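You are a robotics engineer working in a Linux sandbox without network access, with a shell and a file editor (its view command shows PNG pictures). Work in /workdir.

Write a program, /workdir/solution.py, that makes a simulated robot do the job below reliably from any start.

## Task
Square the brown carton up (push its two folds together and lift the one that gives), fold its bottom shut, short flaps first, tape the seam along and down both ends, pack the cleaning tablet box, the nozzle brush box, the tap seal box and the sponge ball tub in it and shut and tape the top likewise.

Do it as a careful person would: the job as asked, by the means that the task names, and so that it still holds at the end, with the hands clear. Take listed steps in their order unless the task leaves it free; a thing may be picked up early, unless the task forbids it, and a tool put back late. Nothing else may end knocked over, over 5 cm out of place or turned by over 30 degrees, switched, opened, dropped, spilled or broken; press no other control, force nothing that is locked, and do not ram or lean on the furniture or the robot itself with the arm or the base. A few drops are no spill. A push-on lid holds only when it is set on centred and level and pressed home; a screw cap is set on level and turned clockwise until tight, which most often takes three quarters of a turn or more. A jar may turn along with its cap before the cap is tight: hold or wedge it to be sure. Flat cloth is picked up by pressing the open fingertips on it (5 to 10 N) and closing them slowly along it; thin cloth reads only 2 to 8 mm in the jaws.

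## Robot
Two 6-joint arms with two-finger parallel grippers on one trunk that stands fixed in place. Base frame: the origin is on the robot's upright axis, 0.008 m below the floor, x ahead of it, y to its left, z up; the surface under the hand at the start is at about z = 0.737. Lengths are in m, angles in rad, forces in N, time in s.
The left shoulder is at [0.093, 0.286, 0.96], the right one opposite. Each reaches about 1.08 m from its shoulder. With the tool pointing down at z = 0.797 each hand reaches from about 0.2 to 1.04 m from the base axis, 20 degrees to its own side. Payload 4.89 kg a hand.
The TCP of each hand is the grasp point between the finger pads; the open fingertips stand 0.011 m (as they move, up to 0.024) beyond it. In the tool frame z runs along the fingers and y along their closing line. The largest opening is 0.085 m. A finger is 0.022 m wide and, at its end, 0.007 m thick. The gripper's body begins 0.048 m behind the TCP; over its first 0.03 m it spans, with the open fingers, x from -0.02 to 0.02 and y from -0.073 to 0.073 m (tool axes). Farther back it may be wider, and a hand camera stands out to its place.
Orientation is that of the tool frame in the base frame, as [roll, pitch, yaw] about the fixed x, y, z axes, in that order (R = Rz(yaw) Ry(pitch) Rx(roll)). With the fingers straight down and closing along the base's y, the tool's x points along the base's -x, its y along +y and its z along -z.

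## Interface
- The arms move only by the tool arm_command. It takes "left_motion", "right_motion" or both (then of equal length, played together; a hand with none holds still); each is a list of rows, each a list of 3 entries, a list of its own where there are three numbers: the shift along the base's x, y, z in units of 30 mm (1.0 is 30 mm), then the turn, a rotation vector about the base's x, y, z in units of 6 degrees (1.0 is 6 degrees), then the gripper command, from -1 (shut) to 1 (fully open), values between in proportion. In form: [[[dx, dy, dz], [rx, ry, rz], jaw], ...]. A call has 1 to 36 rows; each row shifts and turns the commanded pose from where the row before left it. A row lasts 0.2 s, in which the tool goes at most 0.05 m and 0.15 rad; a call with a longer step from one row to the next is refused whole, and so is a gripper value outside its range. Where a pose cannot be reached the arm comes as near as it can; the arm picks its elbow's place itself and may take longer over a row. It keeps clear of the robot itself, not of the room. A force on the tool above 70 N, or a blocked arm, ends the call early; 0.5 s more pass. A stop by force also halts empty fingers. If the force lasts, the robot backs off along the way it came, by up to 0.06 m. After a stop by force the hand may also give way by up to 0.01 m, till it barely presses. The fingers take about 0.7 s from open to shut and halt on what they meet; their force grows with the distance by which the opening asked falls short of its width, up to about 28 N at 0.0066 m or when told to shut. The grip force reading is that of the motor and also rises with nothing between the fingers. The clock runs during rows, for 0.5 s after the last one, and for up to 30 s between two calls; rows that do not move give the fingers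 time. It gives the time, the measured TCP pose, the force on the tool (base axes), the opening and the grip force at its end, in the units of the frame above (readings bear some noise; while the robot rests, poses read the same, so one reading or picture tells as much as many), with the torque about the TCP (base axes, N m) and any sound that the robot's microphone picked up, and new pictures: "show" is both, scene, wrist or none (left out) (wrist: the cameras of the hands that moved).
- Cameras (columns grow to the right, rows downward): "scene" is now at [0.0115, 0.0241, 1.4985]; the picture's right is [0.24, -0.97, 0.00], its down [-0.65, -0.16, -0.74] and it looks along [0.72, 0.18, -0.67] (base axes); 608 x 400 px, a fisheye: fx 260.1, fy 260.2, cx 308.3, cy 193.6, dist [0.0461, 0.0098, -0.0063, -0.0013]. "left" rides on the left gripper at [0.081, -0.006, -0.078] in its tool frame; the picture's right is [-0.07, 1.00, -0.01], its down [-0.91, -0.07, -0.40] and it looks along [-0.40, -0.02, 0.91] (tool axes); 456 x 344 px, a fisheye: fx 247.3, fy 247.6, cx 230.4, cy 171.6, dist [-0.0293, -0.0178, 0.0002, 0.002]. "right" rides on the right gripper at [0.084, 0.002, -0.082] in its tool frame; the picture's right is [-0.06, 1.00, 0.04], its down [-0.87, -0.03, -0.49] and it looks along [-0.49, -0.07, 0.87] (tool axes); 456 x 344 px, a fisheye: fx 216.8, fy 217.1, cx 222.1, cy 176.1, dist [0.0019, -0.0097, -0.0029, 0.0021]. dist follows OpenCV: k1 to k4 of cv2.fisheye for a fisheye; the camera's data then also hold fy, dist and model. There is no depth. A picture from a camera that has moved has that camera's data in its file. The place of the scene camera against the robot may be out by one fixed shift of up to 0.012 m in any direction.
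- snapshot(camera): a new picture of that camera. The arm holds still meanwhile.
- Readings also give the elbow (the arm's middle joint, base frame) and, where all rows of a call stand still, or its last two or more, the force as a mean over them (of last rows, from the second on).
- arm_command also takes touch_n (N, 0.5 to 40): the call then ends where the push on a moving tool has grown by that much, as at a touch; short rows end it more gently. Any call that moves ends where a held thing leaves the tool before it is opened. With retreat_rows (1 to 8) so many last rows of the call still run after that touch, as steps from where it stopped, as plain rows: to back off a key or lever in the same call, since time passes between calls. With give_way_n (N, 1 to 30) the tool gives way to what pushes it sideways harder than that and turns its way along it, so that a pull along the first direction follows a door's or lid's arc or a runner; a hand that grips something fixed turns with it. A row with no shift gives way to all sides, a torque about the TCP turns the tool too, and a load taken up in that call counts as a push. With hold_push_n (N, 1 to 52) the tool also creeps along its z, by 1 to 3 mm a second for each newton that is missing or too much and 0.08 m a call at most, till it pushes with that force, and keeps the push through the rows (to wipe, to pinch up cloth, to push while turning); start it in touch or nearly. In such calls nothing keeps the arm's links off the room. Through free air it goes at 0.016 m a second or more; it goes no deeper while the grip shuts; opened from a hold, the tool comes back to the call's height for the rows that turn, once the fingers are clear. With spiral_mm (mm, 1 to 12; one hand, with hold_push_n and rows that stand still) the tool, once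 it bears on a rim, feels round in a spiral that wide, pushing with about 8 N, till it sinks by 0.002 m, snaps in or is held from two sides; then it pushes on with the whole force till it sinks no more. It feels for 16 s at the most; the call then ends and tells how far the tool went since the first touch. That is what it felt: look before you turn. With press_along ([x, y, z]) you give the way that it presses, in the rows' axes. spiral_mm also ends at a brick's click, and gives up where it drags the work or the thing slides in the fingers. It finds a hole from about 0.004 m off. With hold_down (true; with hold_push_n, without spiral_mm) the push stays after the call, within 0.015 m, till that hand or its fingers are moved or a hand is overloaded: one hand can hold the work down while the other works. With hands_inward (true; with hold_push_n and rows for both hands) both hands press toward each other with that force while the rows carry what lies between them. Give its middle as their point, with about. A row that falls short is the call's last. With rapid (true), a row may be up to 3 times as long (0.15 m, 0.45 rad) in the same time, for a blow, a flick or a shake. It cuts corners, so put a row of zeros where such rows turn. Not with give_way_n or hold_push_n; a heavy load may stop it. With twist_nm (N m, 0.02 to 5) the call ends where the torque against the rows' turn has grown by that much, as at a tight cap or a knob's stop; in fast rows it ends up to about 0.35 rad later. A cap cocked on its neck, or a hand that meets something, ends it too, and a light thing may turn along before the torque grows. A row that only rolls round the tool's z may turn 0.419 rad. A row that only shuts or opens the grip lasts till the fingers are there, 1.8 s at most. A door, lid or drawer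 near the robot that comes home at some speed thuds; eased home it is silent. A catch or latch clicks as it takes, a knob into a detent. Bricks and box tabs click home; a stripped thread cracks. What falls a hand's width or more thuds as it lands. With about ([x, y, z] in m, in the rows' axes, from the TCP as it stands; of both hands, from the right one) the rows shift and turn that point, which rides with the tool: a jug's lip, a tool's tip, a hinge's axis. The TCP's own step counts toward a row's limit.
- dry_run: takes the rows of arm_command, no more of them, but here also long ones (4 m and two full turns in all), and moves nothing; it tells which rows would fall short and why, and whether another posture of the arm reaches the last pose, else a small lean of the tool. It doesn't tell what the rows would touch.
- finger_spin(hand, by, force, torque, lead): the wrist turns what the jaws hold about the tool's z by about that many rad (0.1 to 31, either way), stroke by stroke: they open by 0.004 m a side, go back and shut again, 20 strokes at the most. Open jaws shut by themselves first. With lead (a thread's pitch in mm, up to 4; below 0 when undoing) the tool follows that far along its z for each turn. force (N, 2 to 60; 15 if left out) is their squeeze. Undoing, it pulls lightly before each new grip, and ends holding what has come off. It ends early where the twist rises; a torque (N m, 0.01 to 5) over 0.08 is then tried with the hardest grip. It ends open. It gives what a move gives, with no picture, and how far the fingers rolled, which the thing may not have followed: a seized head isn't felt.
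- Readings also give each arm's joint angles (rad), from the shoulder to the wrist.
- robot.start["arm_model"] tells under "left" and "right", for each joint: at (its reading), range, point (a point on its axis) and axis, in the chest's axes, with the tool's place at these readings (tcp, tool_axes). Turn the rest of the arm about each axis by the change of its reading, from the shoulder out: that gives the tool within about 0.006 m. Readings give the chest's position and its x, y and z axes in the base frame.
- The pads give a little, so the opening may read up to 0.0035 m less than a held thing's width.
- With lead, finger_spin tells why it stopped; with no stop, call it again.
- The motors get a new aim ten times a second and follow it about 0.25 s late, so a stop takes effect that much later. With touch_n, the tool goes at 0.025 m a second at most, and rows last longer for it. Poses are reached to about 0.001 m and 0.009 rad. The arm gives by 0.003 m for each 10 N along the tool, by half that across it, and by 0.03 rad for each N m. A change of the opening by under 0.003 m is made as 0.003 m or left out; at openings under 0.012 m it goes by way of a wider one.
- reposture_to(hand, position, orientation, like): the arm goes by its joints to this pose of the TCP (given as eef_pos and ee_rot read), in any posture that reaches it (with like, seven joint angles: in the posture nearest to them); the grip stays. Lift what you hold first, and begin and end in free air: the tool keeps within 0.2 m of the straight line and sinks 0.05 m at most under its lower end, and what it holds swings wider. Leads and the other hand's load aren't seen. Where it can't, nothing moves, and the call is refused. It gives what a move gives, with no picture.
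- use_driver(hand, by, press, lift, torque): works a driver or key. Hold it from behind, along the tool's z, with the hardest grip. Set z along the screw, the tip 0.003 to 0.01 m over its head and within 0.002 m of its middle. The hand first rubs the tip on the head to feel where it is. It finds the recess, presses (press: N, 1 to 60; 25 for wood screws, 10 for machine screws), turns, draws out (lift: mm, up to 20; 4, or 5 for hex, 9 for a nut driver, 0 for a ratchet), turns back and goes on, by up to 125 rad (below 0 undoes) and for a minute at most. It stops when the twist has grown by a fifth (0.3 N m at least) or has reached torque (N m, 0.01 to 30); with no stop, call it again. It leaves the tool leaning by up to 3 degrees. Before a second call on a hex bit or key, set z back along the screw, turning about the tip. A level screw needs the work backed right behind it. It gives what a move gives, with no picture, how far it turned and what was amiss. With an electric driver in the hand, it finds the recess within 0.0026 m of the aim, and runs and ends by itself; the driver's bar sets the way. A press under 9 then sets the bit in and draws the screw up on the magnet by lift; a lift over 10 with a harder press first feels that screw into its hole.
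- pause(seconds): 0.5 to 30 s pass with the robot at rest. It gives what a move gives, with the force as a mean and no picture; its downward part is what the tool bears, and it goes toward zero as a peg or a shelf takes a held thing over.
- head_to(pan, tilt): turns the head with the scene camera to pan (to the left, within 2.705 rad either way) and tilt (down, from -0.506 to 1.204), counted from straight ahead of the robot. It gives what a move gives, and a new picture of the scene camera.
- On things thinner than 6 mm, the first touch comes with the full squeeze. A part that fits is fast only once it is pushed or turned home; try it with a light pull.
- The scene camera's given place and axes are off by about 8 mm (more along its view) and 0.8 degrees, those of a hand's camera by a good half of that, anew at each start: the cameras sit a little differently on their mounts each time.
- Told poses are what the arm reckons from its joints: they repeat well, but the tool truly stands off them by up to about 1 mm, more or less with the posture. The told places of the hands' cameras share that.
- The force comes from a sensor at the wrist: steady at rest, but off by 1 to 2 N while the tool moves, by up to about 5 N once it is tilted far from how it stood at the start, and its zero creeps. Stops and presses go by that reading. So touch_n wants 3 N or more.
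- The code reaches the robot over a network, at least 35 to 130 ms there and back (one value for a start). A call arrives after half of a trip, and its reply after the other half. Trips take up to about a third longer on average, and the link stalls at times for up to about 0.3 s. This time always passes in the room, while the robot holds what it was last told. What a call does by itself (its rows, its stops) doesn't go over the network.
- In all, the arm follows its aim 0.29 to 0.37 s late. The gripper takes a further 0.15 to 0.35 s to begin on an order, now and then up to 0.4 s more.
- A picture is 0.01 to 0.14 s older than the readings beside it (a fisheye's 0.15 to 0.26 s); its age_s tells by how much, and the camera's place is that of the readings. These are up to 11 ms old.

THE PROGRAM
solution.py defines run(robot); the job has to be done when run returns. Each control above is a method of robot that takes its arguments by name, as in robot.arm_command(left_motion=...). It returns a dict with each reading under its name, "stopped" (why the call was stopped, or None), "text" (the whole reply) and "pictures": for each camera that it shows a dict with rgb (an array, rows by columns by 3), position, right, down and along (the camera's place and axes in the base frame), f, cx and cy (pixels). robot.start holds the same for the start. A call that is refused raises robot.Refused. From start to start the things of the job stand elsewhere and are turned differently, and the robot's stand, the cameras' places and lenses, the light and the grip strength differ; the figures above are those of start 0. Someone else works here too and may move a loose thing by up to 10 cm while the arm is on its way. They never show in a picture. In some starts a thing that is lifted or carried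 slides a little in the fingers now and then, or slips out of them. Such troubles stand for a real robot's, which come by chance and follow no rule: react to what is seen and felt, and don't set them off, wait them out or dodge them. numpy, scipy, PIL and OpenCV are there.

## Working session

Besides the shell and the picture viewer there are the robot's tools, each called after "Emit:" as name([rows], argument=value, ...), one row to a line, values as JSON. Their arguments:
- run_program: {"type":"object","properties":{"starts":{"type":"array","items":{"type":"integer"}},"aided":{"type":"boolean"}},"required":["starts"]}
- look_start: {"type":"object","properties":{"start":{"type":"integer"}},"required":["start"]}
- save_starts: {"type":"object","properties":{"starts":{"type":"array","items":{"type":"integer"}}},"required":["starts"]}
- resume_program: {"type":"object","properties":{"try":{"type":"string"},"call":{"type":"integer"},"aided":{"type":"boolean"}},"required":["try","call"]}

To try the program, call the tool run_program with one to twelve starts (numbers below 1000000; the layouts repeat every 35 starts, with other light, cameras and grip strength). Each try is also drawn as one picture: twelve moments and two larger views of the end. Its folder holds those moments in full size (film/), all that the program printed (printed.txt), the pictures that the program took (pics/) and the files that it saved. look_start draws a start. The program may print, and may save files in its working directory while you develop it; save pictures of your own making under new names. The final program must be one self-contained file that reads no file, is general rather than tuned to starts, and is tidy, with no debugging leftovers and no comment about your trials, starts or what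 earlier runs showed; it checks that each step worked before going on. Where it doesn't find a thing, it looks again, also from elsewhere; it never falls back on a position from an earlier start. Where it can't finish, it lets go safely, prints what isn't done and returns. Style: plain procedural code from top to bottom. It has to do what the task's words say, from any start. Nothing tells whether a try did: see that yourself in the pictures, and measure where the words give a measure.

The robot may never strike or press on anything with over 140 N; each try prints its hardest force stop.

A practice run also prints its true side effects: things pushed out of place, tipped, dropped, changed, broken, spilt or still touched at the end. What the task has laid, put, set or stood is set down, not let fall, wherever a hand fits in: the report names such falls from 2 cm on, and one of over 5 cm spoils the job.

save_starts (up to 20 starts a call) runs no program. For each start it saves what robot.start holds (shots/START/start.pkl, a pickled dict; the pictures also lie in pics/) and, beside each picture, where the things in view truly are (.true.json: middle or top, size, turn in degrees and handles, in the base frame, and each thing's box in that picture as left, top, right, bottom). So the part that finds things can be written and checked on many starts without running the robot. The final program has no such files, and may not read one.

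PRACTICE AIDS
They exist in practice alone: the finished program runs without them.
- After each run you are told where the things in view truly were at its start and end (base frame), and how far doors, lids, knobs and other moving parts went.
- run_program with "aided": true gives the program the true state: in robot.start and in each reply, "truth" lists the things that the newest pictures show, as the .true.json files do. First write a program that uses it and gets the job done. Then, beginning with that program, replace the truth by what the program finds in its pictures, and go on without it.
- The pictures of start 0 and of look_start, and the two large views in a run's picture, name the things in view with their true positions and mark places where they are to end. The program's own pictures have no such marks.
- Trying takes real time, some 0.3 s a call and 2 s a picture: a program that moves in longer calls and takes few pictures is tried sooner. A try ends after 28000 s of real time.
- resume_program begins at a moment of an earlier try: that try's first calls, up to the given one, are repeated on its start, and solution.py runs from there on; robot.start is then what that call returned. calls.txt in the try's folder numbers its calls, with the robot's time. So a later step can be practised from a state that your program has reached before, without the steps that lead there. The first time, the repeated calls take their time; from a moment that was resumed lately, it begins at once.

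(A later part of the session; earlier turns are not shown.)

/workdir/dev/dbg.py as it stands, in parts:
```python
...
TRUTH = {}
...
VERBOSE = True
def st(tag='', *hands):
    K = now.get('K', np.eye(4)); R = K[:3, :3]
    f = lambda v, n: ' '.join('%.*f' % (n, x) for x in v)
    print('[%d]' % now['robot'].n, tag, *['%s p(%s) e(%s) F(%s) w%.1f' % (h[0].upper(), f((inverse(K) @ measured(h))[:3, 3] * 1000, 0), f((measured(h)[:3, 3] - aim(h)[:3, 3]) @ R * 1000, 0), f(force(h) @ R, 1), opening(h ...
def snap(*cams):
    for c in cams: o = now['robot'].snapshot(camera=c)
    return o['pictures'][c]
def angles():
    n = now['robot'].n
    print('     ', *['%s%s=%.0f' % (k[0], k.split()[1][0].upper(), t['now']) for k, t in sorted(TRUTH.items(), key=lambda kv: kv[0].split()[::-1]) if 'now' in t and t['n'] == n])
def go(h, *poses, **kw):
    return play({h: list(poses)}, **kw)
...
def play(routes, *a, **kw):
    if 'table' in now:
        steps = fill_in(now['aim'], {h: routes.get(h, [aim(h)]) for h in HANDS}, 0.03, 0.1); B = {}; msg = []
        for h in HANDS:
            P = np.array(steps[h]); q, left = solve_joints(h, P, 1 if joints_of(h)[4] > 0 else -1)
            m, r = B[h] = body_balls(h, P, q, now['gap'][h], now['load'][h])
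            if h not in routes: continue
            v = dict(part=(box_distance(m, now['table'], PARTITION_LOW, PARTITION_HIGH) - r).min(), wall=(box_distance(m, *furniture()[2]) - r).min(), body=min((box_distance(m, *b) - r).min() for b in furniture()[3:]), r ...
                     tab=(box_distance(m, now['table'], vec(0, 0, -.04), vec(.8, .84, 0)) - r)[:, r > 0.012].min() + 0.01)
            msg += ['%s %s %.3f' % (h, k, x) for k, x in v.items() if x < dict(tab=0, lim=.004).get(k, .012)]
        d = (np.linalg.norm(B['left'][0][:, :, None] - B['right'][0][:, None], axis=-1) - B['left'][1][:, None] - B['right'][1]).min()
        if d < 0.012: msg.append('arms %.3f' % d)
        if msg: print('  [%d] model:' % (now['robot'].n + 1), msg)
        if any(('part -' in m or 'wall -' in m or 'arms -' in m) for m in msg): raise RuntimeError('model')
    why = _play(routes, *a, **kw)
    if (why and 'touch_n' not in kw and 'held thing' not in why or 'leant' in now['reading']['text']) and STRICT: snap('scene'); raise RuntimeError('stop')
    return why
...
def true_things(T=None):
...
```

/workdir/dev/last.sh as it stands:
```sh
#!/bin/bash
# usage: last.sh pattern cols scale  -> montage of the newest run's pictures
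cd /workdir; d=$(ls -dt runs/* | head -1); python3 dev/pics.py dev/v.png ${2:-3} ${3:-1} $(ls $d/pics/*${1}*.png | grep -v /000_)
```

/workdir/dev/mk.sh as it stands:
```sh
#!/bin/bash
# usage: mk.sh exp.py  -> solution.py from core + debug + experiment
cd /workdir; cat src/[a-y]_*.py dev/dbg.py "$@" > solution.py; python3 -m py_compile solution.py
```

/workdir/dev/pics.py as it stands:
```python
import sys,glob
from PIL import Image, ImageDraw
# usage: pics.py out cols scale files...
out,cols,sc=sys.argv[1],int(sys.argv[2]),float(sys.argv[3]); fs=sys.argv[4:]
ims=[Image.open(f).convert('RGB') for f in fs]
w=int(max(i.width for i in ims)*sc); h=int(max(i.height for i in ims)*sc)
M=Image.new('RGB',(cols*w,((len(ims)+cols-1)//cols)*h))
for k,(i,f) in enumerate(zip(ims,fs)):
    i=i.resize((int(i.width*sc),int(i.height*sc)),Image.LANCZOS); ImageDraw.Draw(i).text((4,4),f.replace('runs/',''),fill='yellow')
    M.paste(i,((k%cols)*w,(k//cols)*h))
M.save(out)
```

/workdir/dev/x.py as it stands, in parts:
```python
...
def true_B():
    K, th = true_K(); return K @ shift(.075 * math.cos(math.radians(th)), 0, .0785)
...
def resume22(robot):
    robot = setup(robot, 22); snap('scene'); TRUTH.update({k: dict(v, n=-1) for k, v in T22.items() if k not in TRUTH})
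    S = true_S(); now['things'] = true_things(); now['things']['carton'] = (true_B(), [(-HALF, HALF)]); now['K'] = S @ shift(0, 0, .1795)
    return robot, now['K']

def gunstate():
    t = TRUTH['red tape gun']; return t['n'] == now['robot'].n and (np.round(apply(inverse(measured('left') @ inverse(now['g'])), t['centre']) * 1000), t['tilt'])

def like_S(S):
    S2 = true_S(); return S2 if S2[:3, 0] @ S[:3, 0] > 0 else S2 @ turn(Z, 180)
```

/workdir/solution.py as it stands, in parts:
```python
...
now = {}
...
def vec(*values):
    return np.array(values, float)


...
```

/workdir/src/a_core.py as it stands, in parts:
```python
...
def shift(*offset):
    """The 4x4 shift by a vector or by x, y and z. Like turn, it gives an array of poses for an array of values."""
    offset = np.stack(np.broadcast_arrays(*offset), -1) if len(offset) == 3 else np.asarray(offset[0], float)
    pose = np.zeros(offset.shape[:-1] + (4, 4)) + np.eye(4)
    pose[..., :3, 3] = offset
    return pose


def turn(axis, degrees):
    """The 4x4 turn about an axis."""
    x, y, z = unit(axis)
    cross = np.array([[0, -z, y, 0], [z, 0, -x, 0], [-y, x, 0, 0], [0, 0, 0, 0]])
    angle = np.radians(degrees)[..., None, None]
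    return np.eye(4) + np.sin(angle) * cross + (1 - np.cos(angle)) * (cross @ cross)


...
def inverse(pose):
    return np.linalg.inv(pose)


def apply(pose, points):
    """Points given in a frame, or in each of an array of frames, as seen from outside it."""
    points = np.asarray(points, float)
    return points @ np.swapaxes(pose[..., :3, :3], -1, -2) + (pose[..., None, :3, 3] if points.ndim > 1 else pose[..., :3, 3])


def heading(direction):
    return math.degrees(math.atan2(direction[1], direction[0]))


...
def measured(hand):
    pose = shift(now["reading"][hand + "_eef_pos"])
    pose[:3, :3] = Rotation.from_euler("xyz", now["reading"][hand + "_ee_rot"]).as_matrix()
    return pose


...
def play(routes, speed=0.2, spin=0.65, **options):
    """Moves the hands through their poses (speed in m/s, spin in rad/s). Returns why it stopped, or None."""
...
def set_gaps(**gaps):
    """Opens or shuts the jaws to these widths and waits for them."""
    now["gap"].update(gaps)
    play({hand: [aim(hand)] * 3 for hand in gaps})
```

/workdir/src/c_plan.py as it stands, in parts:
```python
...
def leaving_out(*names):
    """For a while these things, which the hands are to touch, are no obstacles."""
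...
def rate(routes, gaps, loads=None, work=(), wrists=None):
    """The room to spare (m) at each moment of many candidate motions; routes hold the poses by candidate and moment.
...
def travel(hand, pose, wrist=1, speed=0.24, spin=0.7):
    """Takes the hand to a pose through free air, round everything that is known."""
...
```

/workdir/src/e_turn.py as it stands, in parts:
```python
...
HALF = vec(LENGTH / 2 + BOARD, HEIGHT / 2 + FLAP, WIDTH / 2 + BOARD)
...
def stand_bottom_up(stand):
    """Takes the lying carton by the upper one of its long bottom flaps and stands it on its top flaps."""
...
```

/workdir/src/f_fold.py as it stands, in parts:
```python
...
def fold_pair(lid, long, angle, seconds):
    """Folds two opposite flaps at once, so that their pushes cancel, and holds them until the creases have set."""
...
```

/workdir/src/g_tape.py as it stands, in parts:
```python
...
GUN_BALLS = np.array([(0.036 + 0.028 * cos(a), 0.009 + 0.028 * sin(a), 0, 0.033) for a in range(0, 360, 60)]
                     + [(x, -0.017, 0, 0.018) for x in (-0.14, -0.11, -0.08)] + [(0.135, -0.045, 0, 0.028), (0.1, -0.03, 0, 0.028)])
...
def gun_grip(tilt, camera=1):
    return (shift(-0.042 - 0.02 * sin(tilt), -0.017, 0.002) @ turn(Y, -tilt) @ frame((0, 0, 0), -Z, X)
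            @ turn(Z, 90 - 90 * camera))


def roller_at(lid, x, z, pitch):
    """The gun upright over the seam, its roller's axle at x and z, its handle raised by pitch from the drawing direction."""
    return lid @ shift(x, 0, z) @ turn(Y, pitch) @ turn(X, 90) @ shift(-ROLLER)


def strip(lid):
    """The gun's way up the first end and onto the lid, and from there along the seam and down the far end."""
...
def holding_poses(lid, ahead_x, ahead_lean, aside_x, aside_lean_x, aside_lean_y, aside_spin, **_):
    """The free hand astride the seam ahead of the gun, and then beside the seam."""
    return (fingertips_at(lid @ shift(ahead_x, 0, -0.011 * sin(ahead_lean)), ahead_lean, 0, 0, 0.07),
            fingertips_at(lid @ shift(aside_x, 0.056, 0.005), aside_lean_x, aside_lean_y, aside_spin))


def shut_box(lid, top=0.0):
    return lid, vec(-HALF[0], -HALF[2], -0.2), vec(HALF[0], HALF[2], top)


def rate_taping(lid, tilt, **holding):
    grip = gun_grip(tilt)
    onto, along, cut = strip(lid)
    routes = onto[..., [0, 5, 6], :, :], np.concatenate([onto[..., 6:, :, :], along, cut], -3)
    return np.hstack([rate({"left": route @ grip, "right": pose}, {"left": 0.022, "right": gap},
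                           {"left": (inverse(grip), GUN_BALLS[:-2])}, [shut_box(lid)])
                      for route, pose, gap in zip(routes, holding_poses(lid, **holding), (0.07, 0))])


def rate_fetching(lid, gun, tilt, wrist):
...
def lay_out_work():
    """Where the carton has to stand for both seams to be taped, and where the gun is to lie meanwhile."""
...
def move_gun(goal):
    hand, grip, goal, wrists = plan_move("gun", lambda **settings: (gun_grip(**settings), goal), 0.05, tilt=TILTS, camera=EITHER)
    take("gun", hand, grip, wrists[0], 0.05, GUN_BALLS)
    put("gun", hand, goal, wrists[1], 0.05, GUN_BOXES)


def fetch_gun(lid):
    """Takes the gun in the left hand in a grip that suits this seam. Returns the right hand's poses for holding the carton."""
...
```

View /workdir/start0/pics/000_scene.png

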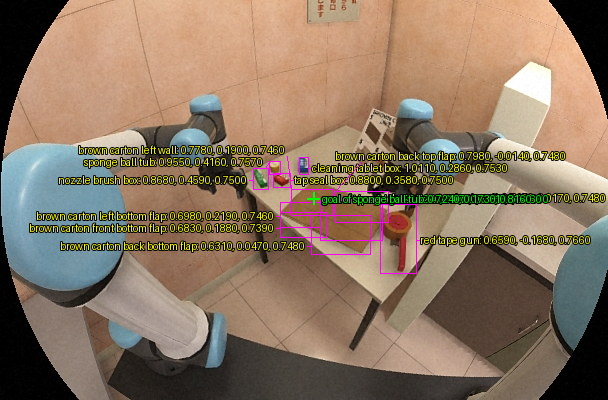

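View /workdir/dev/layouts.png

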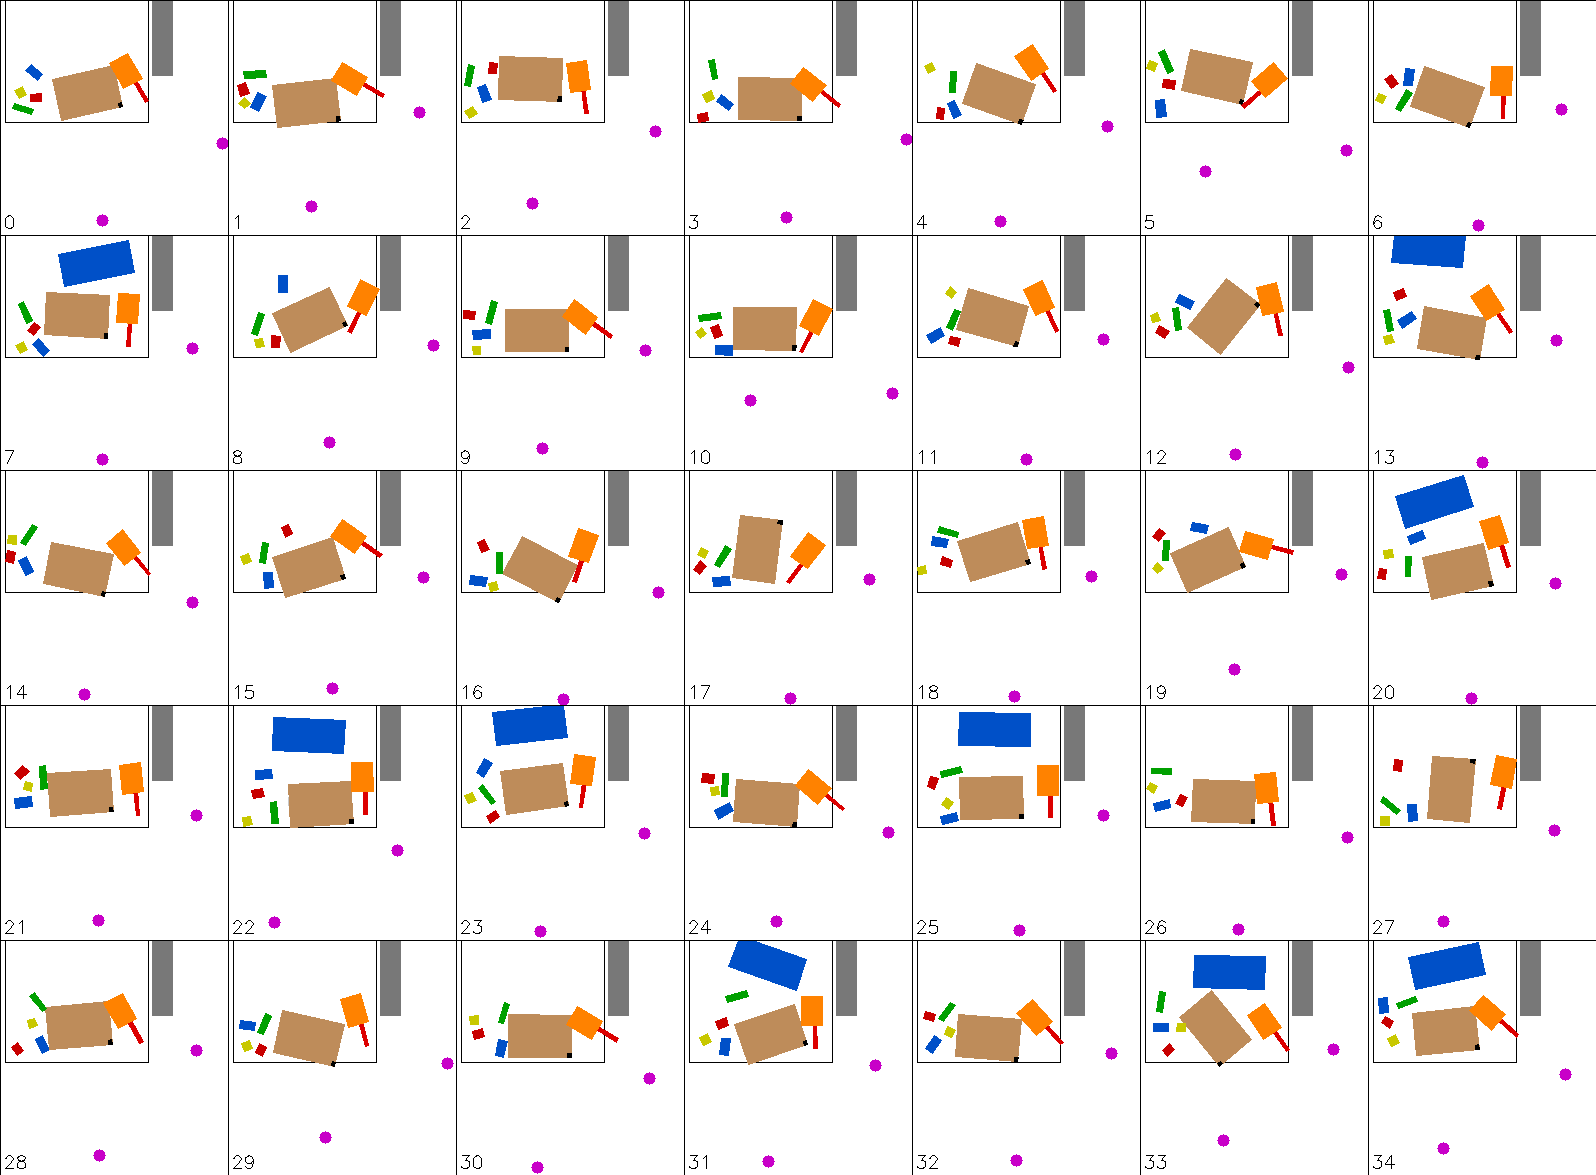

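```bash
cd /workdir && python3 - <<'E'
import re
p='src/g_tape.py'; s=open(p).read()
s=s.replace('''    routes = onto[..., [0, 5, 6], :, :], np.concatenate([onto[..., 6:, :, :], along, cut], -3)
    return np.hstack([rate({"left": route @ grip, "right": pose}, {"left": 0.022, "right": gap},
                           {"left": (inverse(grip), GUN_BALLS[:-2])}, [shut_box(lid)])
                      for route, pose, gap in zip(routes, holding_poses(lid, **holding), (0.07, 0))])
''','''    routes = onto[..., [0, 5, 6], :, :], np.concatenate([onto[..., 6:, :, :], along, cut], -3)
    ahead, aside = holding_poses(lid, **holding)
    return np.hstack([rate({"left": route @ grip, "right": pose}, {"left": 0.022, "right": gap},
                           {"left": (inverse(grip), GUN_BALLS[:-2])}, [shut_box(lid)])
                      for route, pose, gap in zip(routes, (shift(0, 0, vec(0.075, 0, 0)) @ ahead, aside), (0.07, 0))])
''')
open(p,'w').write(s)
p='dev/dbg.py'; s=open(p).read()
s=s.replace("if any(('part -' in m or 'wall -' in m or 'arms -' in m) for m in msg): raise RuntimeError('model')","if any(('part -' in m or 'wall -' in m or 'arms -' in m) and float(m.split()[-1]) < -.006 for m in msg): raise RuntimeError('model')")
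open(p,'w').write(s)
E
cat > dev/e7.py <<'E'
def relid(F, h):
    snap('scene'); F = now['K'] = like_S(F) @ shift(0, 0, h); now['things']['carton'] = (true_B(), [(-HALF, HALF)]); return F
def run(robot):
    global VERBOSE
    robot, F = resume22(robot)
    S, rest = lay_out_work(); print('stand', (inverse(now['table']) @ S)[:3, 3], 'rest', rest.tolist()); move_gun(rest)
    snap('scene'); print(TRUTH['red tape gun'])
    stand_bottom_up(S); F = relid(S, .1795); print((inverse(S) @ F)[:3, 3], heading((inverse(S) @ F)[:3, 0]))
    print(fold_pair(F, False, 100, .5)); F = relid(F, .1795); print((inverse(S) @ F)[:3, 3], heading((inverse(S) @ F)[:3, 0]))
    print(fold_pair(F, False, 153, 12)); F = relid(F, .1795); print((inverse(S) @ F)[:3, 3], heading((inverse(S) @ F)[:3, 0]))
    print(fold_pair(F, True, 96, 12)); F = relid(F, .1795); print((inverse(S) @ F)[:3, 3], heading((inverse(S) @ F)[:3, 0])); angles()
    now['things']['gun'] = true_things()['gun']
    p = fetch_gun(F); print('PLAN =', {k: round(float(v), 3) for k, v in p.items()})
    g = now['g'] = gun_grip(p['tilt']); H1, H2 = holding_poses(F, **p); onto, along, cut = strip(F)
    travel('left', onto[0] @ g); now['gap']['right'] = .07
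    with leaving_out('carton'):
        now['things']['c'] = (F, [shut_box(F, .05)[1:]]); travel('right', shift(0, 0, .075) @ H1)
    snap('scene', 'left', 'right'); st(); print(gunstate())
E
dev/mk.sh dev/x.py dev/e7.py
```

```text
(no output)
```

Emit:
resume_program(try="029_start22", call=14, aided=true)

```text
start 22: the program ran to its end; ended at 261 s after 59 calls; force stops 0; side effects: parcel gun is still touched; picture: runs/048_start22/film.png
truly, at the start (base frame, m): brown carton middle [0.558, -0.098, 0.73], turned -117.0 degrees; cleaning tablet box middle [0.842, 0.036, 0.745], turned 64.0 degrees; brown carton inside top [0.518, -0.078, 0.807], turned -117.0 degrees; nozzle brush box middle [0.618, 0.096, 0.742], turned 154.0 degrees; tap seal box middle [0.765, 0.122, 0.742], turned 70.0 degrees; sponge ball tub middle [0.654, 0.258, 0.745], turned -111.0 degrees; brown carton back top flap middle [0.569, -0.272, 0.739], turned to 0.0 degrees (shut 90.0, open 0.0); brown carton front top flap middle [0.637, -0.138, 0.73], turned to 0.0 degrees (shut 90.0, open 0.0); brown carton left top flap middle [0.65, -0.105, 0.737], turned to 0.0 degrees (shut 90.0, open 0.0); brown carton back wall middle [0.49, -0.232, 0.739], turned to 178.0 degrees (shut 90.0, open 0.0); brown carton left wall middle [0.574, -0.067, 0.737], turned to 2.0 degrees (shut 90.0, open 0.0); brown carton back bottom flap middle [0.411, -0.192, 0.739], turned to 0.0 degrees (shut 90.0, open 0.0); brown carton front bottom flap middle [0.479, -0.058, 0.73], turned to 0.0 degrees (shut 90.0, open 0.0); brown carton left bottom flap middle [0.498, -0.028, 0.737], turned to 0.0 degrees (shut 90.0, open 0.0); carton leaflet middle [0.908, -0.309, 0.861],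 turned -123.0 degrees; red tape gun middle [0.48, -0.425, 0.757], turned -30.0 degrees
truly, at the end (base frame, m): cleaning tablet box middle [0.842, 0.036, 0.745], turned 64.0 degrees; brown carton inside top [0.496, -0.161, 0.899], turned 174.0 degrees; nozzle brush box middle [0.618, 0.096, 0.742], turned 154.0 degrees; tap seal box middle [0.765, 0.122, 0.742], turned 70.0 degrees; sponge ball tub middle [0.654, 0.258, 0.745], turned -111.0 degrees; red tape gun middle [0.291, -0.144, 0.994], turned -99.0 degrees; brown carton front bottom flap middle [0.501, -0.112, 0.932], turned to 45.4 degrees (shut 90.0, open 0.0); brown carton back bottom flap middle [0.485, -0.212, 0.934], turned to 40.6 degrees (shut 90.0, open 0.0); brown carton left bottom flap middle [0.566, -0.167, 0.902], turned to 89.7 degrees (shut 90.0, open 0.0); brown carton right bottom flap middle [0.419, -0.155, 0.901], turned to 90.3 degrees (shut 90.0, open 0.0); brown carton back wall middle [0.482, -0.237, 0.855], turned to 92.3 degrees (shut 90.0, open 0.0); brown carton right wall middle [0.382, -0.149, 0.855], turned to 87.7 degrees (shut 90.0, open 0.0); brown carton right top flap middle [0.382, -0.149, 0.77], turned to 0.0 degrees (shut 90.0, open 0.0); carton leaflet middle [0.908, -0.309, 0.861], turned -123.0 degrees
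truly, parts that move: brown carton back top flap turns from 90 (shut) to 0 (open) degrees: 0 at the start, 0 to 1.2 on the way, 1.1 at the end; brown carton front top flap turns from 90 (shut) to 0 (open) degrees: 0 at the start, -0.3 to 2 on the way, 2 at the end; brown carton left top flap turns from 90 (shut) to 0 (open) degrees: 0 at the start, 0 to 0 on the way, -0 at the end; brown carton back wall turns from 90 (shut) to 0 (open) degrees: 178 at the start, 87.7 to 178 on the way, 92.3 at the end; brown carton left wall turns from 90 (shut) to 0 (open) degrees: 2 at the start, 2 to 92.3 on the way, 87.7 at the end; brown carton back bottom flap turns from 90 (shut) to 0 (open) degrees: 0 at the start, -2.7 to 80.6 on the way, 40.6 at the end; brown carton front bottom flap turns from 90 (shut) to 0 (open) degrees: 0 at the start, 0 to 88.3 on the way, 45.4 at the end; brown carton left bottom flap turns from 90 (shut) to 0 (open) degrees: 0 at the start, 0 to 148.1 on the way, 89.7 at the end
  plan lay the gun ready 0.030 (0s) x=0.06 y=0.09 yaw=-23 wrist=1 | 0l.shoulder=0.031@0 0l.work=0.031@1 0l.joints=0.031@1
stand [0.11   0.3064 0.    ] rest [[0.603359269717858, 0.79746949261118, 0.0, 0.33362612054643004], [-0.79746949261118, 0.603359269717858, 0.0, -0.3303477336019305], [0.0, 0.0, 1.0, 0.757], [0.0, 0.0, 0.0, 1.0]]
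{'name': 'red tape gun', 'centre': [0.334, -0.33, 0.757], 'size': [0.307, 0.125, 0.058], 'yaw': -53.0, 'tilt': 0, 'foot_top_z': [0.728, 0.786], 'handles': [[0.263, -0.266, 0.757]], 'n': 14}
[-0.0216  0.0047  0.1795] 0.0074178483017774376
[32] paused L p(-57 1 17) e(-0 -0 3) F(-0.5 0.5 6.1) w0.0 R p(58 -1 15) e(1 0 1) F(0.9 -0.5 2.7) w0.0
      bB=0 fB=0 lB=98 rB=95 bT=1 lT=-0 rT=0 bW=92 lW=88 rW=88
True
[-0.0044  0.0035  0.1795] -0.8779956110338908
[39] paused L p(-74 -0 -28) e(1 -0 0) F(1.0 2.4 2.4) w0.0 R p(76 0 -27) e(-1 0 2) F(-1.4 -0.4 2.7) w0.0
      bB=0 fB=0 lB=148 rB=149 fT=0 lT=-0 rT=0 bW=92 lW=88 rW=88
True
[-0.0043  0.0027  0.1795] -0.9972105137924091
  plan fold the flaps 0.027 (2s) swap=1 lx0=16 lx1=11 ly0=0.04 ly1=-25 lspin=86 rx0=19 rx1=11 ry0=-2 ry1=25 rspin=88 | 0b.arms=0.027@8
False
[-0.0052 -0.0081  0.1795] -2.468478656181699
      bB=41 fB=45 lB=90 rB=90 bT=1 lT=-0 rT=0 bW=92 lW=88 rW=88
  plan tape the seam 0.031 (2s) tilt=28 wrist=1 ahead=-0.05 ahead=-13 aside=0.00 aside=0.29 aside=31 aside=77 | 0l.shoulder=0.032@0 0l.joints=0.031@1
PLAN = {'tilt': 27.93, 'wrist': 1.0, 'ahead_x': -0.047, 'ahead_lean': -13.134, 'aside_x': 0.002, 'aside_lean_x': 0.294, 'aside_lean_y': 30.608, 'aside_spin': 77.413}
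[59]  L p(184 -1 141) e(1 1 -2) F(2.2 0.1 -6.3) w22.1 R p(-51 -1 92) e(-0 -1 -1) F(0.2 0.4 -0.7) w70.8
(array([ 3.,  1., -3.]), 100)
```

```bash
cd /workdir && ls runs/048_start22/pics | tail -8; tail -12 runs/048_start22/calls.txt | cut -c1-150; python3 dev/pics.py dev/v.png 3 1 $(ls runs/048_start22/pics/*.png | tail -3)
```

```text
084_scene.json
084_scene.png
096_scene.json
096_scene.png
097_left.json
097_left.png
098_right.json
098_right.png
62 227.2 s arm_command
63 235.2 s arm_command
64 240.8 s arm_command
65 242.3 s arm_command
66 244.2 s arm_command
67 245.5 s arm_command
68 253.6 s arm_command
69 256.5 s arm_command
70 260.6 s arm_command
71 260.7 s snapshot
72 260.7 s snapshot
73 260.8 s snapshot
```

View /workdir/dev/v.png

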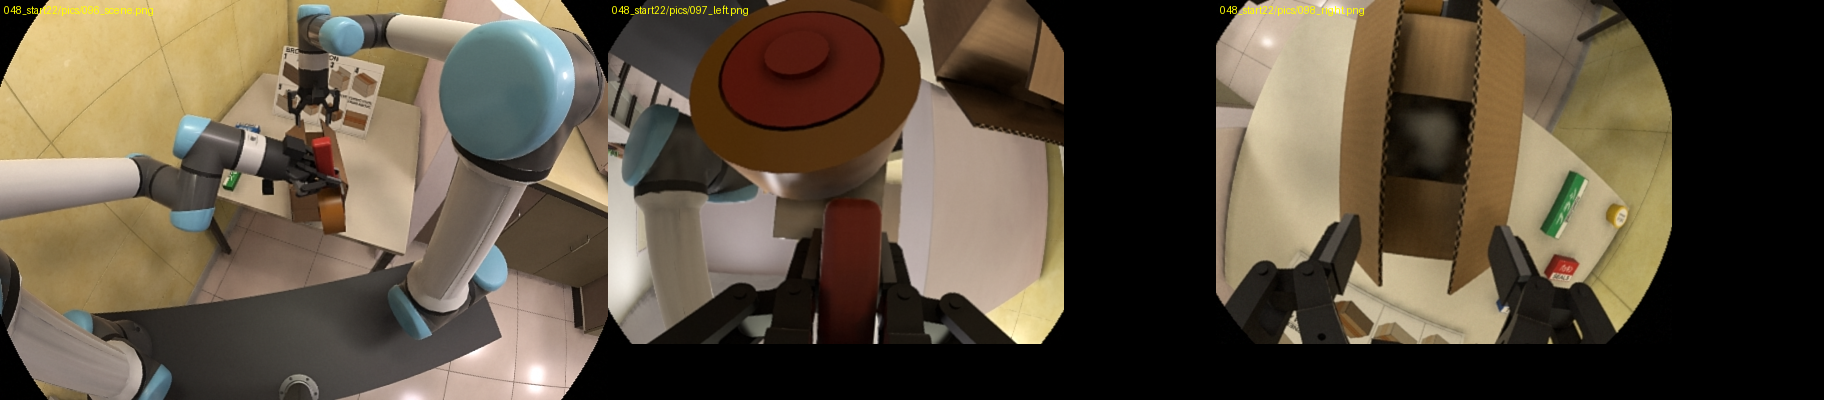

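```bash
cd /workdir && cat > dev/e8.py <<'E'
PLAN = {'tilt': 27.93, 'wrist': 1.0, 'ahead_x': -0.047, 'ahead_lean': -13.134, 'aside_x': 0.002, 'aside_lean_x': 0.294, 'aside_lean_y': 30.608, 'aside_spin': 77.413}
def run(robot):
    robot, F = resume22(robot)
    if F[0, 0] > 0: F = now['K'] = F @ turn(Z, 180)
    grip = now['g'] = gun_grip(PLAN['tilt']); now['gap'].update(left=0, right=.07); now['things'].pop('gun')
    H1, H2 = holding_poses(F, **PLAN); onto, along, cut = strip(F)
    go('right', shift(0, 0, -.008) @ H1, speed=.05); st('hold', 'right')
    def g(*P, speed=.05, **k):
        play(dict(left=[p @ grip for p in P]), speed=speed, **k); snap('scene'); st()
        B = inverse(F) @ like_S(F)
        print('      gun', gunstate(), 'box', np.round((inverse(F) @ true_B())[:3, 3] * 1000), '%.1f' % heading(B[:3, 0]), [TRUTH[k + ' bottom flap']['now'] for k in ('front', 'back')])
    g(onto[1]); g(*onto[2:]); snap('right')
    now['things']['carton'] = (F, [shut_box(F)[1:]]); now['load']['left'] = inverse(grip), GUN_BALLS[:-2]
    set_gaps(right=.08); go('right', shift(0, 0, .03) @ H1); snap('right'); angles(); now['gap']['right'] = 0
    travel('right', shift(0, 0, .03) @ H2); go('right', shift(0, 0, -.008) @ H2, speed=.05); st('side')
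    g(*along[:4]); g(*along[4:7]); g(along[7]); snap('left')
    for al in (54, 60, 66): g(roller_at(F, -.1215, -.05, al))
    g(cut[-1]); g(roller_at(F, -.17, 0, 66)); snap('left')
    go('right', shift(0, 0, .1) @ H2); snap('right', 'scene'); angles()
E
dev/mk.sh dev/x.py dev/e8.py
```

```text
(no output)
```

Emit:
resume_program(try="048_start22", call=73, aided=true)

```text
start 22: the program crashed; ended at 275 s after 11 calls; force stops 0; side effects: parcel back bottom is still touched; parcel gun is still touched; picture: runs/049_start22/film.png
truly, at the start (base frame, m): brown carton middle [0.558, -0.098, 0.73], turned -117.0 degrees; cleaning tablet box middle [0.842, 0.036, 0.745], turned 64.0 degrees; brown carton inside top [0.518, -0.078, 0.807], turned -117.0 degrees; nozzle brush box middle [0.618, 0.096, 0.742], turned 154.0 degrees; tap seal box middle [0.765, 0.122, 0.742], turned 70.0 degrees; sponge ball tub middle [0.654, 0.258, 0.745], turned -111.0 degrees; brown carton back top flap middle [0.569, -0.272, 0.739], turned to 0.0 degrees (shut 90.0, open 0.0); brown carton front top flap middle [0.637, -0.138, 0.73], turned to 0.0 degrees (shut 90.0, open 0.0); brown carton left top flap middle [0.65, -0.105, 0.737], turned to 0.0 degrees (shut 90.0, open 0.0); brown carton back wall middle [0.49, -0.232, 0.739], turned to 178.0 degrees (shut 90.0, open 0.0); brown carton left wall middle [0.574, -0.067, 0.737], turned to 2.0 degrees (shut 90.0, open 0.0); brown carton back bottom flap middle [0.411, -0.192, 0.739], turned to 0.0 degrees (shut 90.0, open 0.0); brown carton front bottom flap middle [0.479, -0.058, 0.73], turned to 0.0 degrees (shut 90.0, open 0.0); brown carton left bottom flap middle [0.498, -0.028, 0.737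], turned to 0.0 degrees (shut 90.0, open 0.0); carton leaflet middle [0.908, -0.309, 0.861], turned -123.0 degrees; red tape gun middle [0.48, -0.425, 0.757], turned -30.0 degrees
truly, at the end (base frame, m): brown carton middle [0.547, -0.087, 0.855], turned 178.0 degrees; cleaning tablet box middle [0.842, 0.036, 0.745], turned 64.0 degrees; brown carton inside top [0.544, -0.164, 0.899], turned 178.0 degrees; nozzle brush box middle [0.618, 0.096, 0.742], turned 154.0 degrees; tap seal box middle [0.765, 0.122, 0.742], turned 70.0 degrees; sponge ball tub middle [0.654, 0.258, 0.745], turned -111.0 degrees; brown carton back bottom flap middle [0.543, -0.208, 0.925], turned to 59.2 degrees (shut 90.0, open 0.0); brown carton front bottom flap middle [0.546, -0.117, 0.929], turned to 52.3 degrees (shut 90.0, open 0.0); red tape gun middle [0.372, -0.151, 1.053], turned -83.0 degrees; brown carton right bottom flap middle [0.471, -0.16, 0.901], turned to 90.4 degrees (shut 90.0, open 0.0); brown carton left bottom flap middle [0.618, -0.167, 0.902], turned to 89.6 degrees (shut 90.0, open 0.0); brown carton back wall middle [0.542, -0.24, 0.855], turned to 89.8 degrees (shut 90.0, open 0.0); brown carton right wall middle [0.433, -0.159, 0.855], turned to 90.2 degrees (shut 90.0, open 0.0); brown carton left wall middle [0.656, -0.168, 0.855], turned to 90.2 degrees (shut 90.0, open 0.0); brown carton back top flap middle [0.542, -0.239, 0.766], turned to 1.6 degrees (shut 90.0, open 0.0); brown carton front top flap middle [0.547, -0.087, 0.766], turned to 0.9 degrees (shut 90.0, open 0.0)
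truly, parts that move: brown carton back top flap turns from 90 (shut) to 0 (open) degrees: 0 at the start, 0 to 1.6 on the way, 1.6 at the end; brown carton front top flap turns from 90 (shut) to 0 (open) degrees: 0 at the start, 0 to 0.9 on the way, 0.9 at the end; brown carton left top flap turns from 90 (shut) to 0 (open) degrees: 0 at the start, 0 to 0 on the way, -0 at the end; brown carton back wall turns from 90 (shut) to 0 (open) degrees: 178 at the start, 87.6 to 178 on the way, 89.8 at the end; brown carton left wall turns from 90 (shut) to 0 (open) degrees: 2 at the start, 2 to 92.4 on the way, 90.2 at the end; brown carton back bottom flap turns from 90 (shut) to 0 (open) degrees: 0 at the start, -2.7 to 90.3 on the way, 59.2 at the end; brown carton front bottom flap turns from 90 (shut) to 0 (open) degrees: 0 at the start, 0 to 90.3 on the way, 52.3 at the end; brown carton left bottom flap turns from 90 (shut) to 0 (open) degrees: 0 at the start, 0 to 148.1 on the way, 89.6 at the end
[2] hold R p(-51 -1 15) e(-0 -1 5) F(3.9 0.1 14.9) w72.5
[4]  L p(153 -2 142) e(1 -0 -1) F(6.6 1.7 -5.3) w22.1 R p(-52 -0 16) e(-1 -0 5) F(1.7 0.2 14.3) w72.0
      gun (array([ 3.,  1., -3.]), 100) box [ -1.   1. -53.] 0.3 [90.3, 90.3]
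[6]  L p(110 -1 206) e(5 1 6) F(13.9 2.5 10.5) w25.5 R p(-53 -1 15) e(-2 -1 5) F(-3.6 -1.9 11.3) w72.5
      gun (array([-0.,  8., -3.]), 99) box [ -7.   1. -53.] 0.1 [90.3, 90.3]
  [9] STOP stopped in row 1 (right hand): the held thing left the tool; the commanded pose is now the measured one
      bB=52 fB=52 lB=90 rB=91 bT=0 lT=-0 bW=88 lW=92 rW=92
  [11] STOP stopped in row 6 (right hand): the held thing left the tool; the commanded pose is now the measured one
Traceback (most recent call last):
  File "solution.py", line 1010, in run
    travel('right', shift(0, 0, .03) @ H2); go('right', shift(0, 0, -.008) @ H2, speed=.05); st('side')
    ~~~~~~^^^^^^^^^^^^^^^^^^^^^^^^^^^^^^^^
  File "solution.py", line 566, in travel
    raise RuntimeError(f"the {hand} hand was held up: {why}")
RuntimeError: the right hand was held up: stopped in row 6 (right hand): the held thing left the tool; the commanded pose is now the measured one
```

```bash
cd /workdir && ls runs/049_start22/pics/*.png; dev/last.sh "" 4 1; grep -i -E "rip|snap|sound" runs/049_start22/printed.txt
```

```text
runs/049_start22/pics/101_right.png
runs/049_start22/pics/102_scene.png
runs/049_start22/pics/105_scene.png
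runs/049_start22/pics/107_scene.png
runs/049_start22/pics/108_right.png
runs/049_start22/pics/111_right.png
```

View /workdir/dev/v.png

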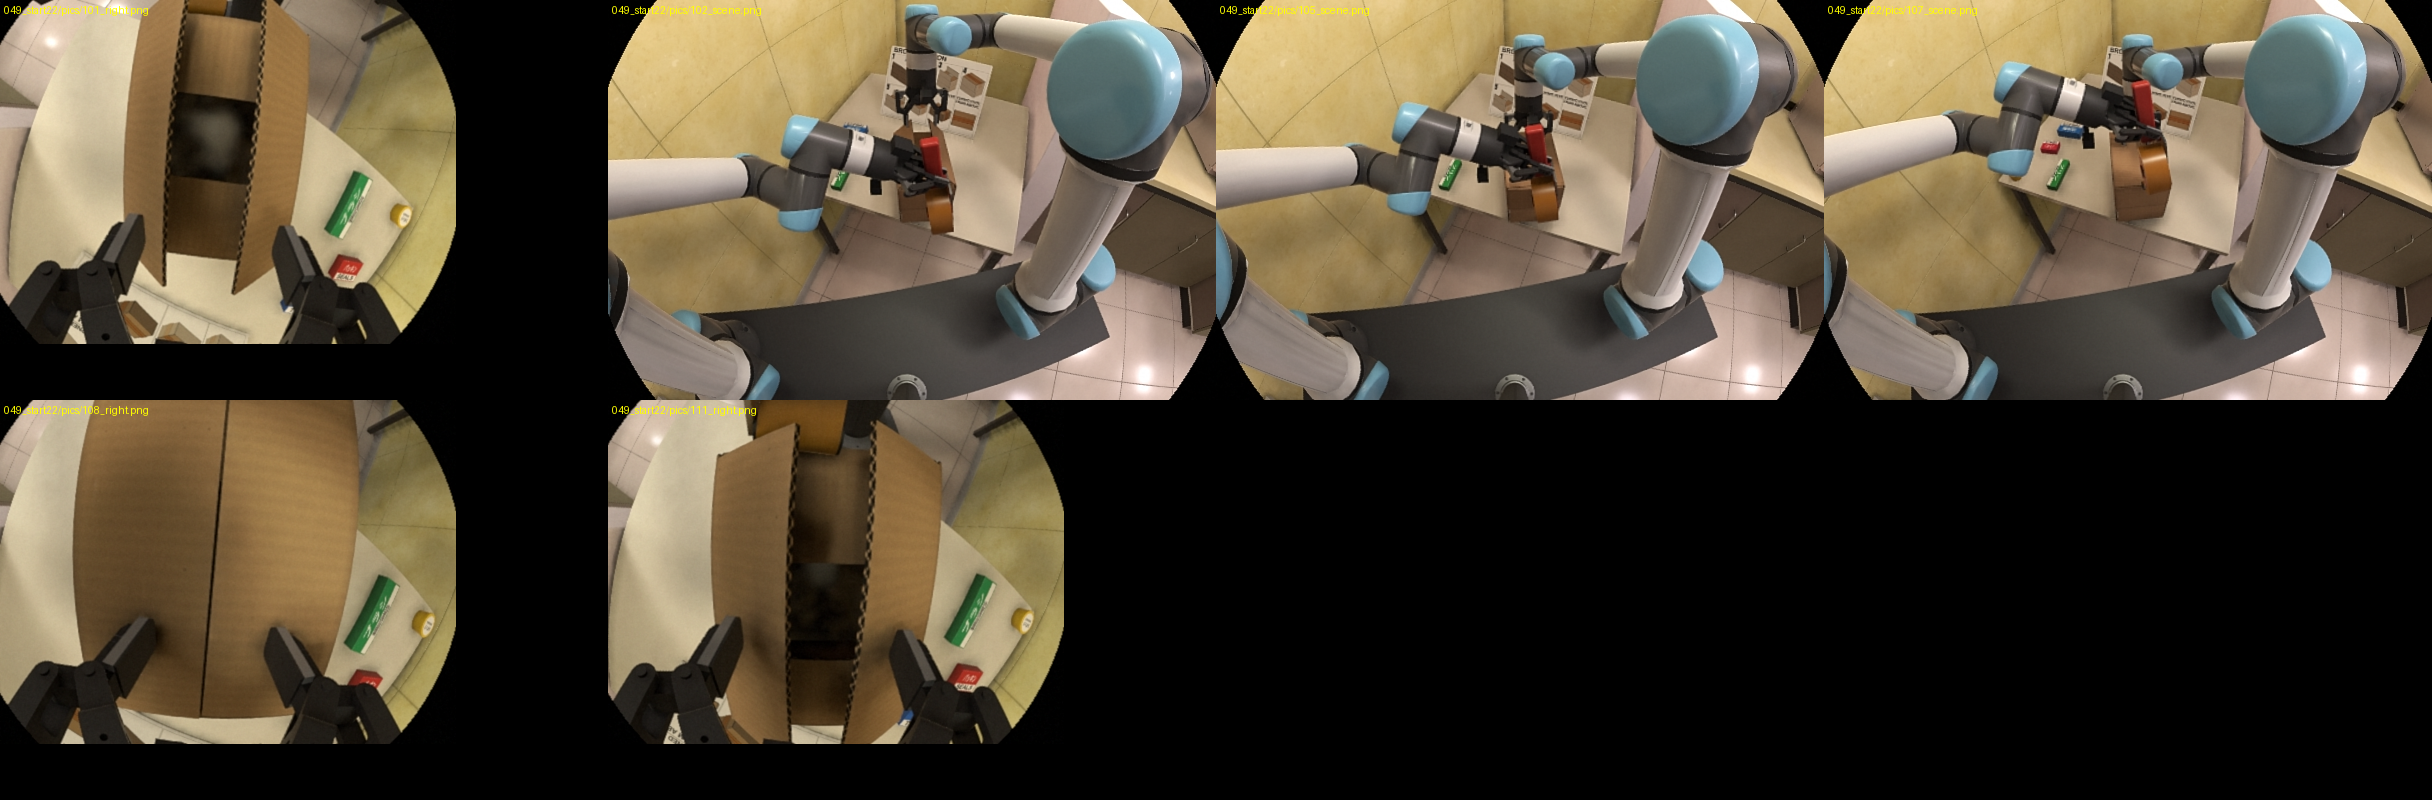

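```bash
cd /workdir && grep -l rip runs/04*/printed.txt; cut -c1-170 runs/044_start22/printed.txt | head -24; python3 - <<'E'
import cv2,glob
a=[cv2.imread('/workdir/runs/049_start22/pics/%d_scene.png'%k)[60:260,230:400] for k in (102,105,107)]
cv2.imwrite('/workdir/dev/v.png',cv2.resize(cv2.hconcat(a),None,fx=3,fy=3,interpolation=cv2.INTER_CUBIC))
print(sorted(glob.glob('/workdir/runs/049_start22/film/*')))
E
```

```text
runs/043_start22/printed.txt
runs/044_start22/printed.txt
runs/045_start22/printed.txt
runs/046_start22/printed.txt
[2] hold L p(-54 1 16) e(1 1 6) F(3.2 -1.4 21.2) w72.5
  [3] ['heard: rip']
[4] [ 0.118 -0.05  90.   ] L p(-54 1 16) e(1 1 6) F(2.8 -1.0 21.1) w72.8 R p(153 -2 149) e(2 -0 0) F(3.6 -0.5 -1.8) w22.4
      gun (array([-0., -0.,  0.]), 90) box [  0.  -0. -53.] [90.3, 90.3]
  [5] ['heard: rip']
[6] [ 0.118 -0.01  90.   ] L p(-55 1 16) e(1 1 6) F(2.0 -1.1 21.0) w72.8 R p(153 -2 188) e(1 0 -1) F(3.5 -0.8 -3.2) w22.4
      gun (array([-0.,  0.,  0.]), 90) box [  0.   0. -53.] [90.3, 90.3]
[8] [ 0.1115  0.009  90.    ] L p(-55 1 16) e(1 1 6) F(2.9 -1.0 21.2) w72.5 R p(146 -2 208) e(1 -0 1) F(1.1 -0.8 -0.4) w22.4
      gun (array([-0.,  0.,  0.]), 90) box [  0.  -0. -53.] [90.3, 90.3]
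  [9] ['heard: rip']
[10] [ 0.06   0.008 90.   ] L p(-55 1 16) e(1 1 6) F(3.6 -0.9 20.8) w72.5 R p(94 -2 209) e(1 -0 3) F(0.6 -0.7 7.0) w22.4
      gun (array([-0.,  1.,  0.]), 90) box [  0.  -0. -53.] [90.4, 90.4]
  [12] STOP stopped in row 1 (left hand): the held thing left the tool; the commanded pose is now the measured one
      bB=90 fB=90 lB=91 rB=91 fT=1 lT=-0 bW=90 lW=90 rW=90
  [14] model: ['left lim -0.007']
  [14] ['left hand out of reach, approached as far as the arm can: row 7 (row 7: joint 6 at its end (1 is at the shoulder); short by 0.003 m and 0.07 rad)']
Traceback (most recent call last):
  File "solution.py", line 881, in run
    go('left', shift(0, 0, .03) @ H2); go('left', shift(0, 0, -.008) @ H2, speed=.05); st('side')
    ~~^^^^^^^^^^^^^^^^^^^^^^^^^^^^^^^
['/workdir/runs/049_start22/film/00_48s.png', '/workdir/runs/049_start22/film/01_67s.png', '/workdir/runs/049_start22/film/02_85s.png', '/workdir/runs/049_start22/film/03_100s.png', '/workdir/runs/049_start22/film/04_118s.png', '/workdir/runs/049_start22/film/05_135s.png', '/workdir/runs/049_start22/film/06_170s.png', '/workdir/runs/049_start22/film/07_193s.png', '/workdir/runs/049_start22/film/08_217s.png', '/workdir/runs/049_start22/film/09_254s.png', '/workdir/runs/049_start22/film/10_266s.png', '/workdir/runs/049_start22/film/11_275s.png']
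```

View /workdir/dev/v.png

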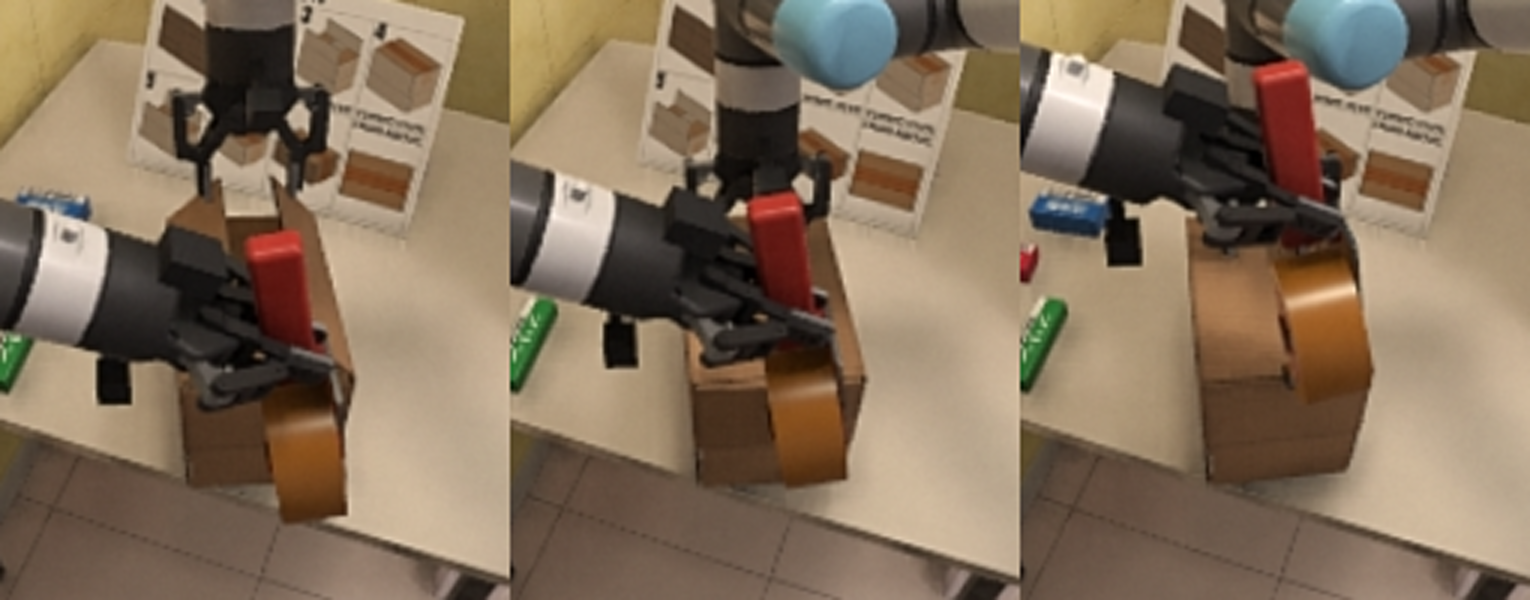

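```bash
cd /workdir && cat >> dev/x.py <<'E'
def true_grip(grip):
    t = TRUTH['red tape gun']; c, h = apply(grip @ inverse(measured('left')), [t['centre'], t['handles'][0]])
    a = math.degrees(math.atan2(h[2] - c[2], c[0] - h[0])); print('in hand', c, a, t['tilt'])
    return inverse(shift(c[0], 0, c[2]) @ turn(Y, a)) @ grip
E
python3 - <<'E'
p='/workdir/dev/e8.py'; s=open(p).read()
s=s.replace("grip = now['g'] = gun_grip(PLAN['tilt']);","grip = now['g'] = true_grip(gun_grip(PLAN['tilt']));")
s=s.replace("g(onto[1]); g(*onto[2:]); snap('right')","g(onto[0], onto[1]); g(*onto[2:]); snap('right')")
s=s.replace("set_gaps(right=.08); go('right', shift(0, 0, .03) @ H1);","go('right', shift(0, 0, .03) @ H1); go('right', shift(0, 0, .03) @ H1);")
open(p,'w').write(s)
E
dev/mk.sh dev/x.py dev/e8.py
```

```text
(no output)
```

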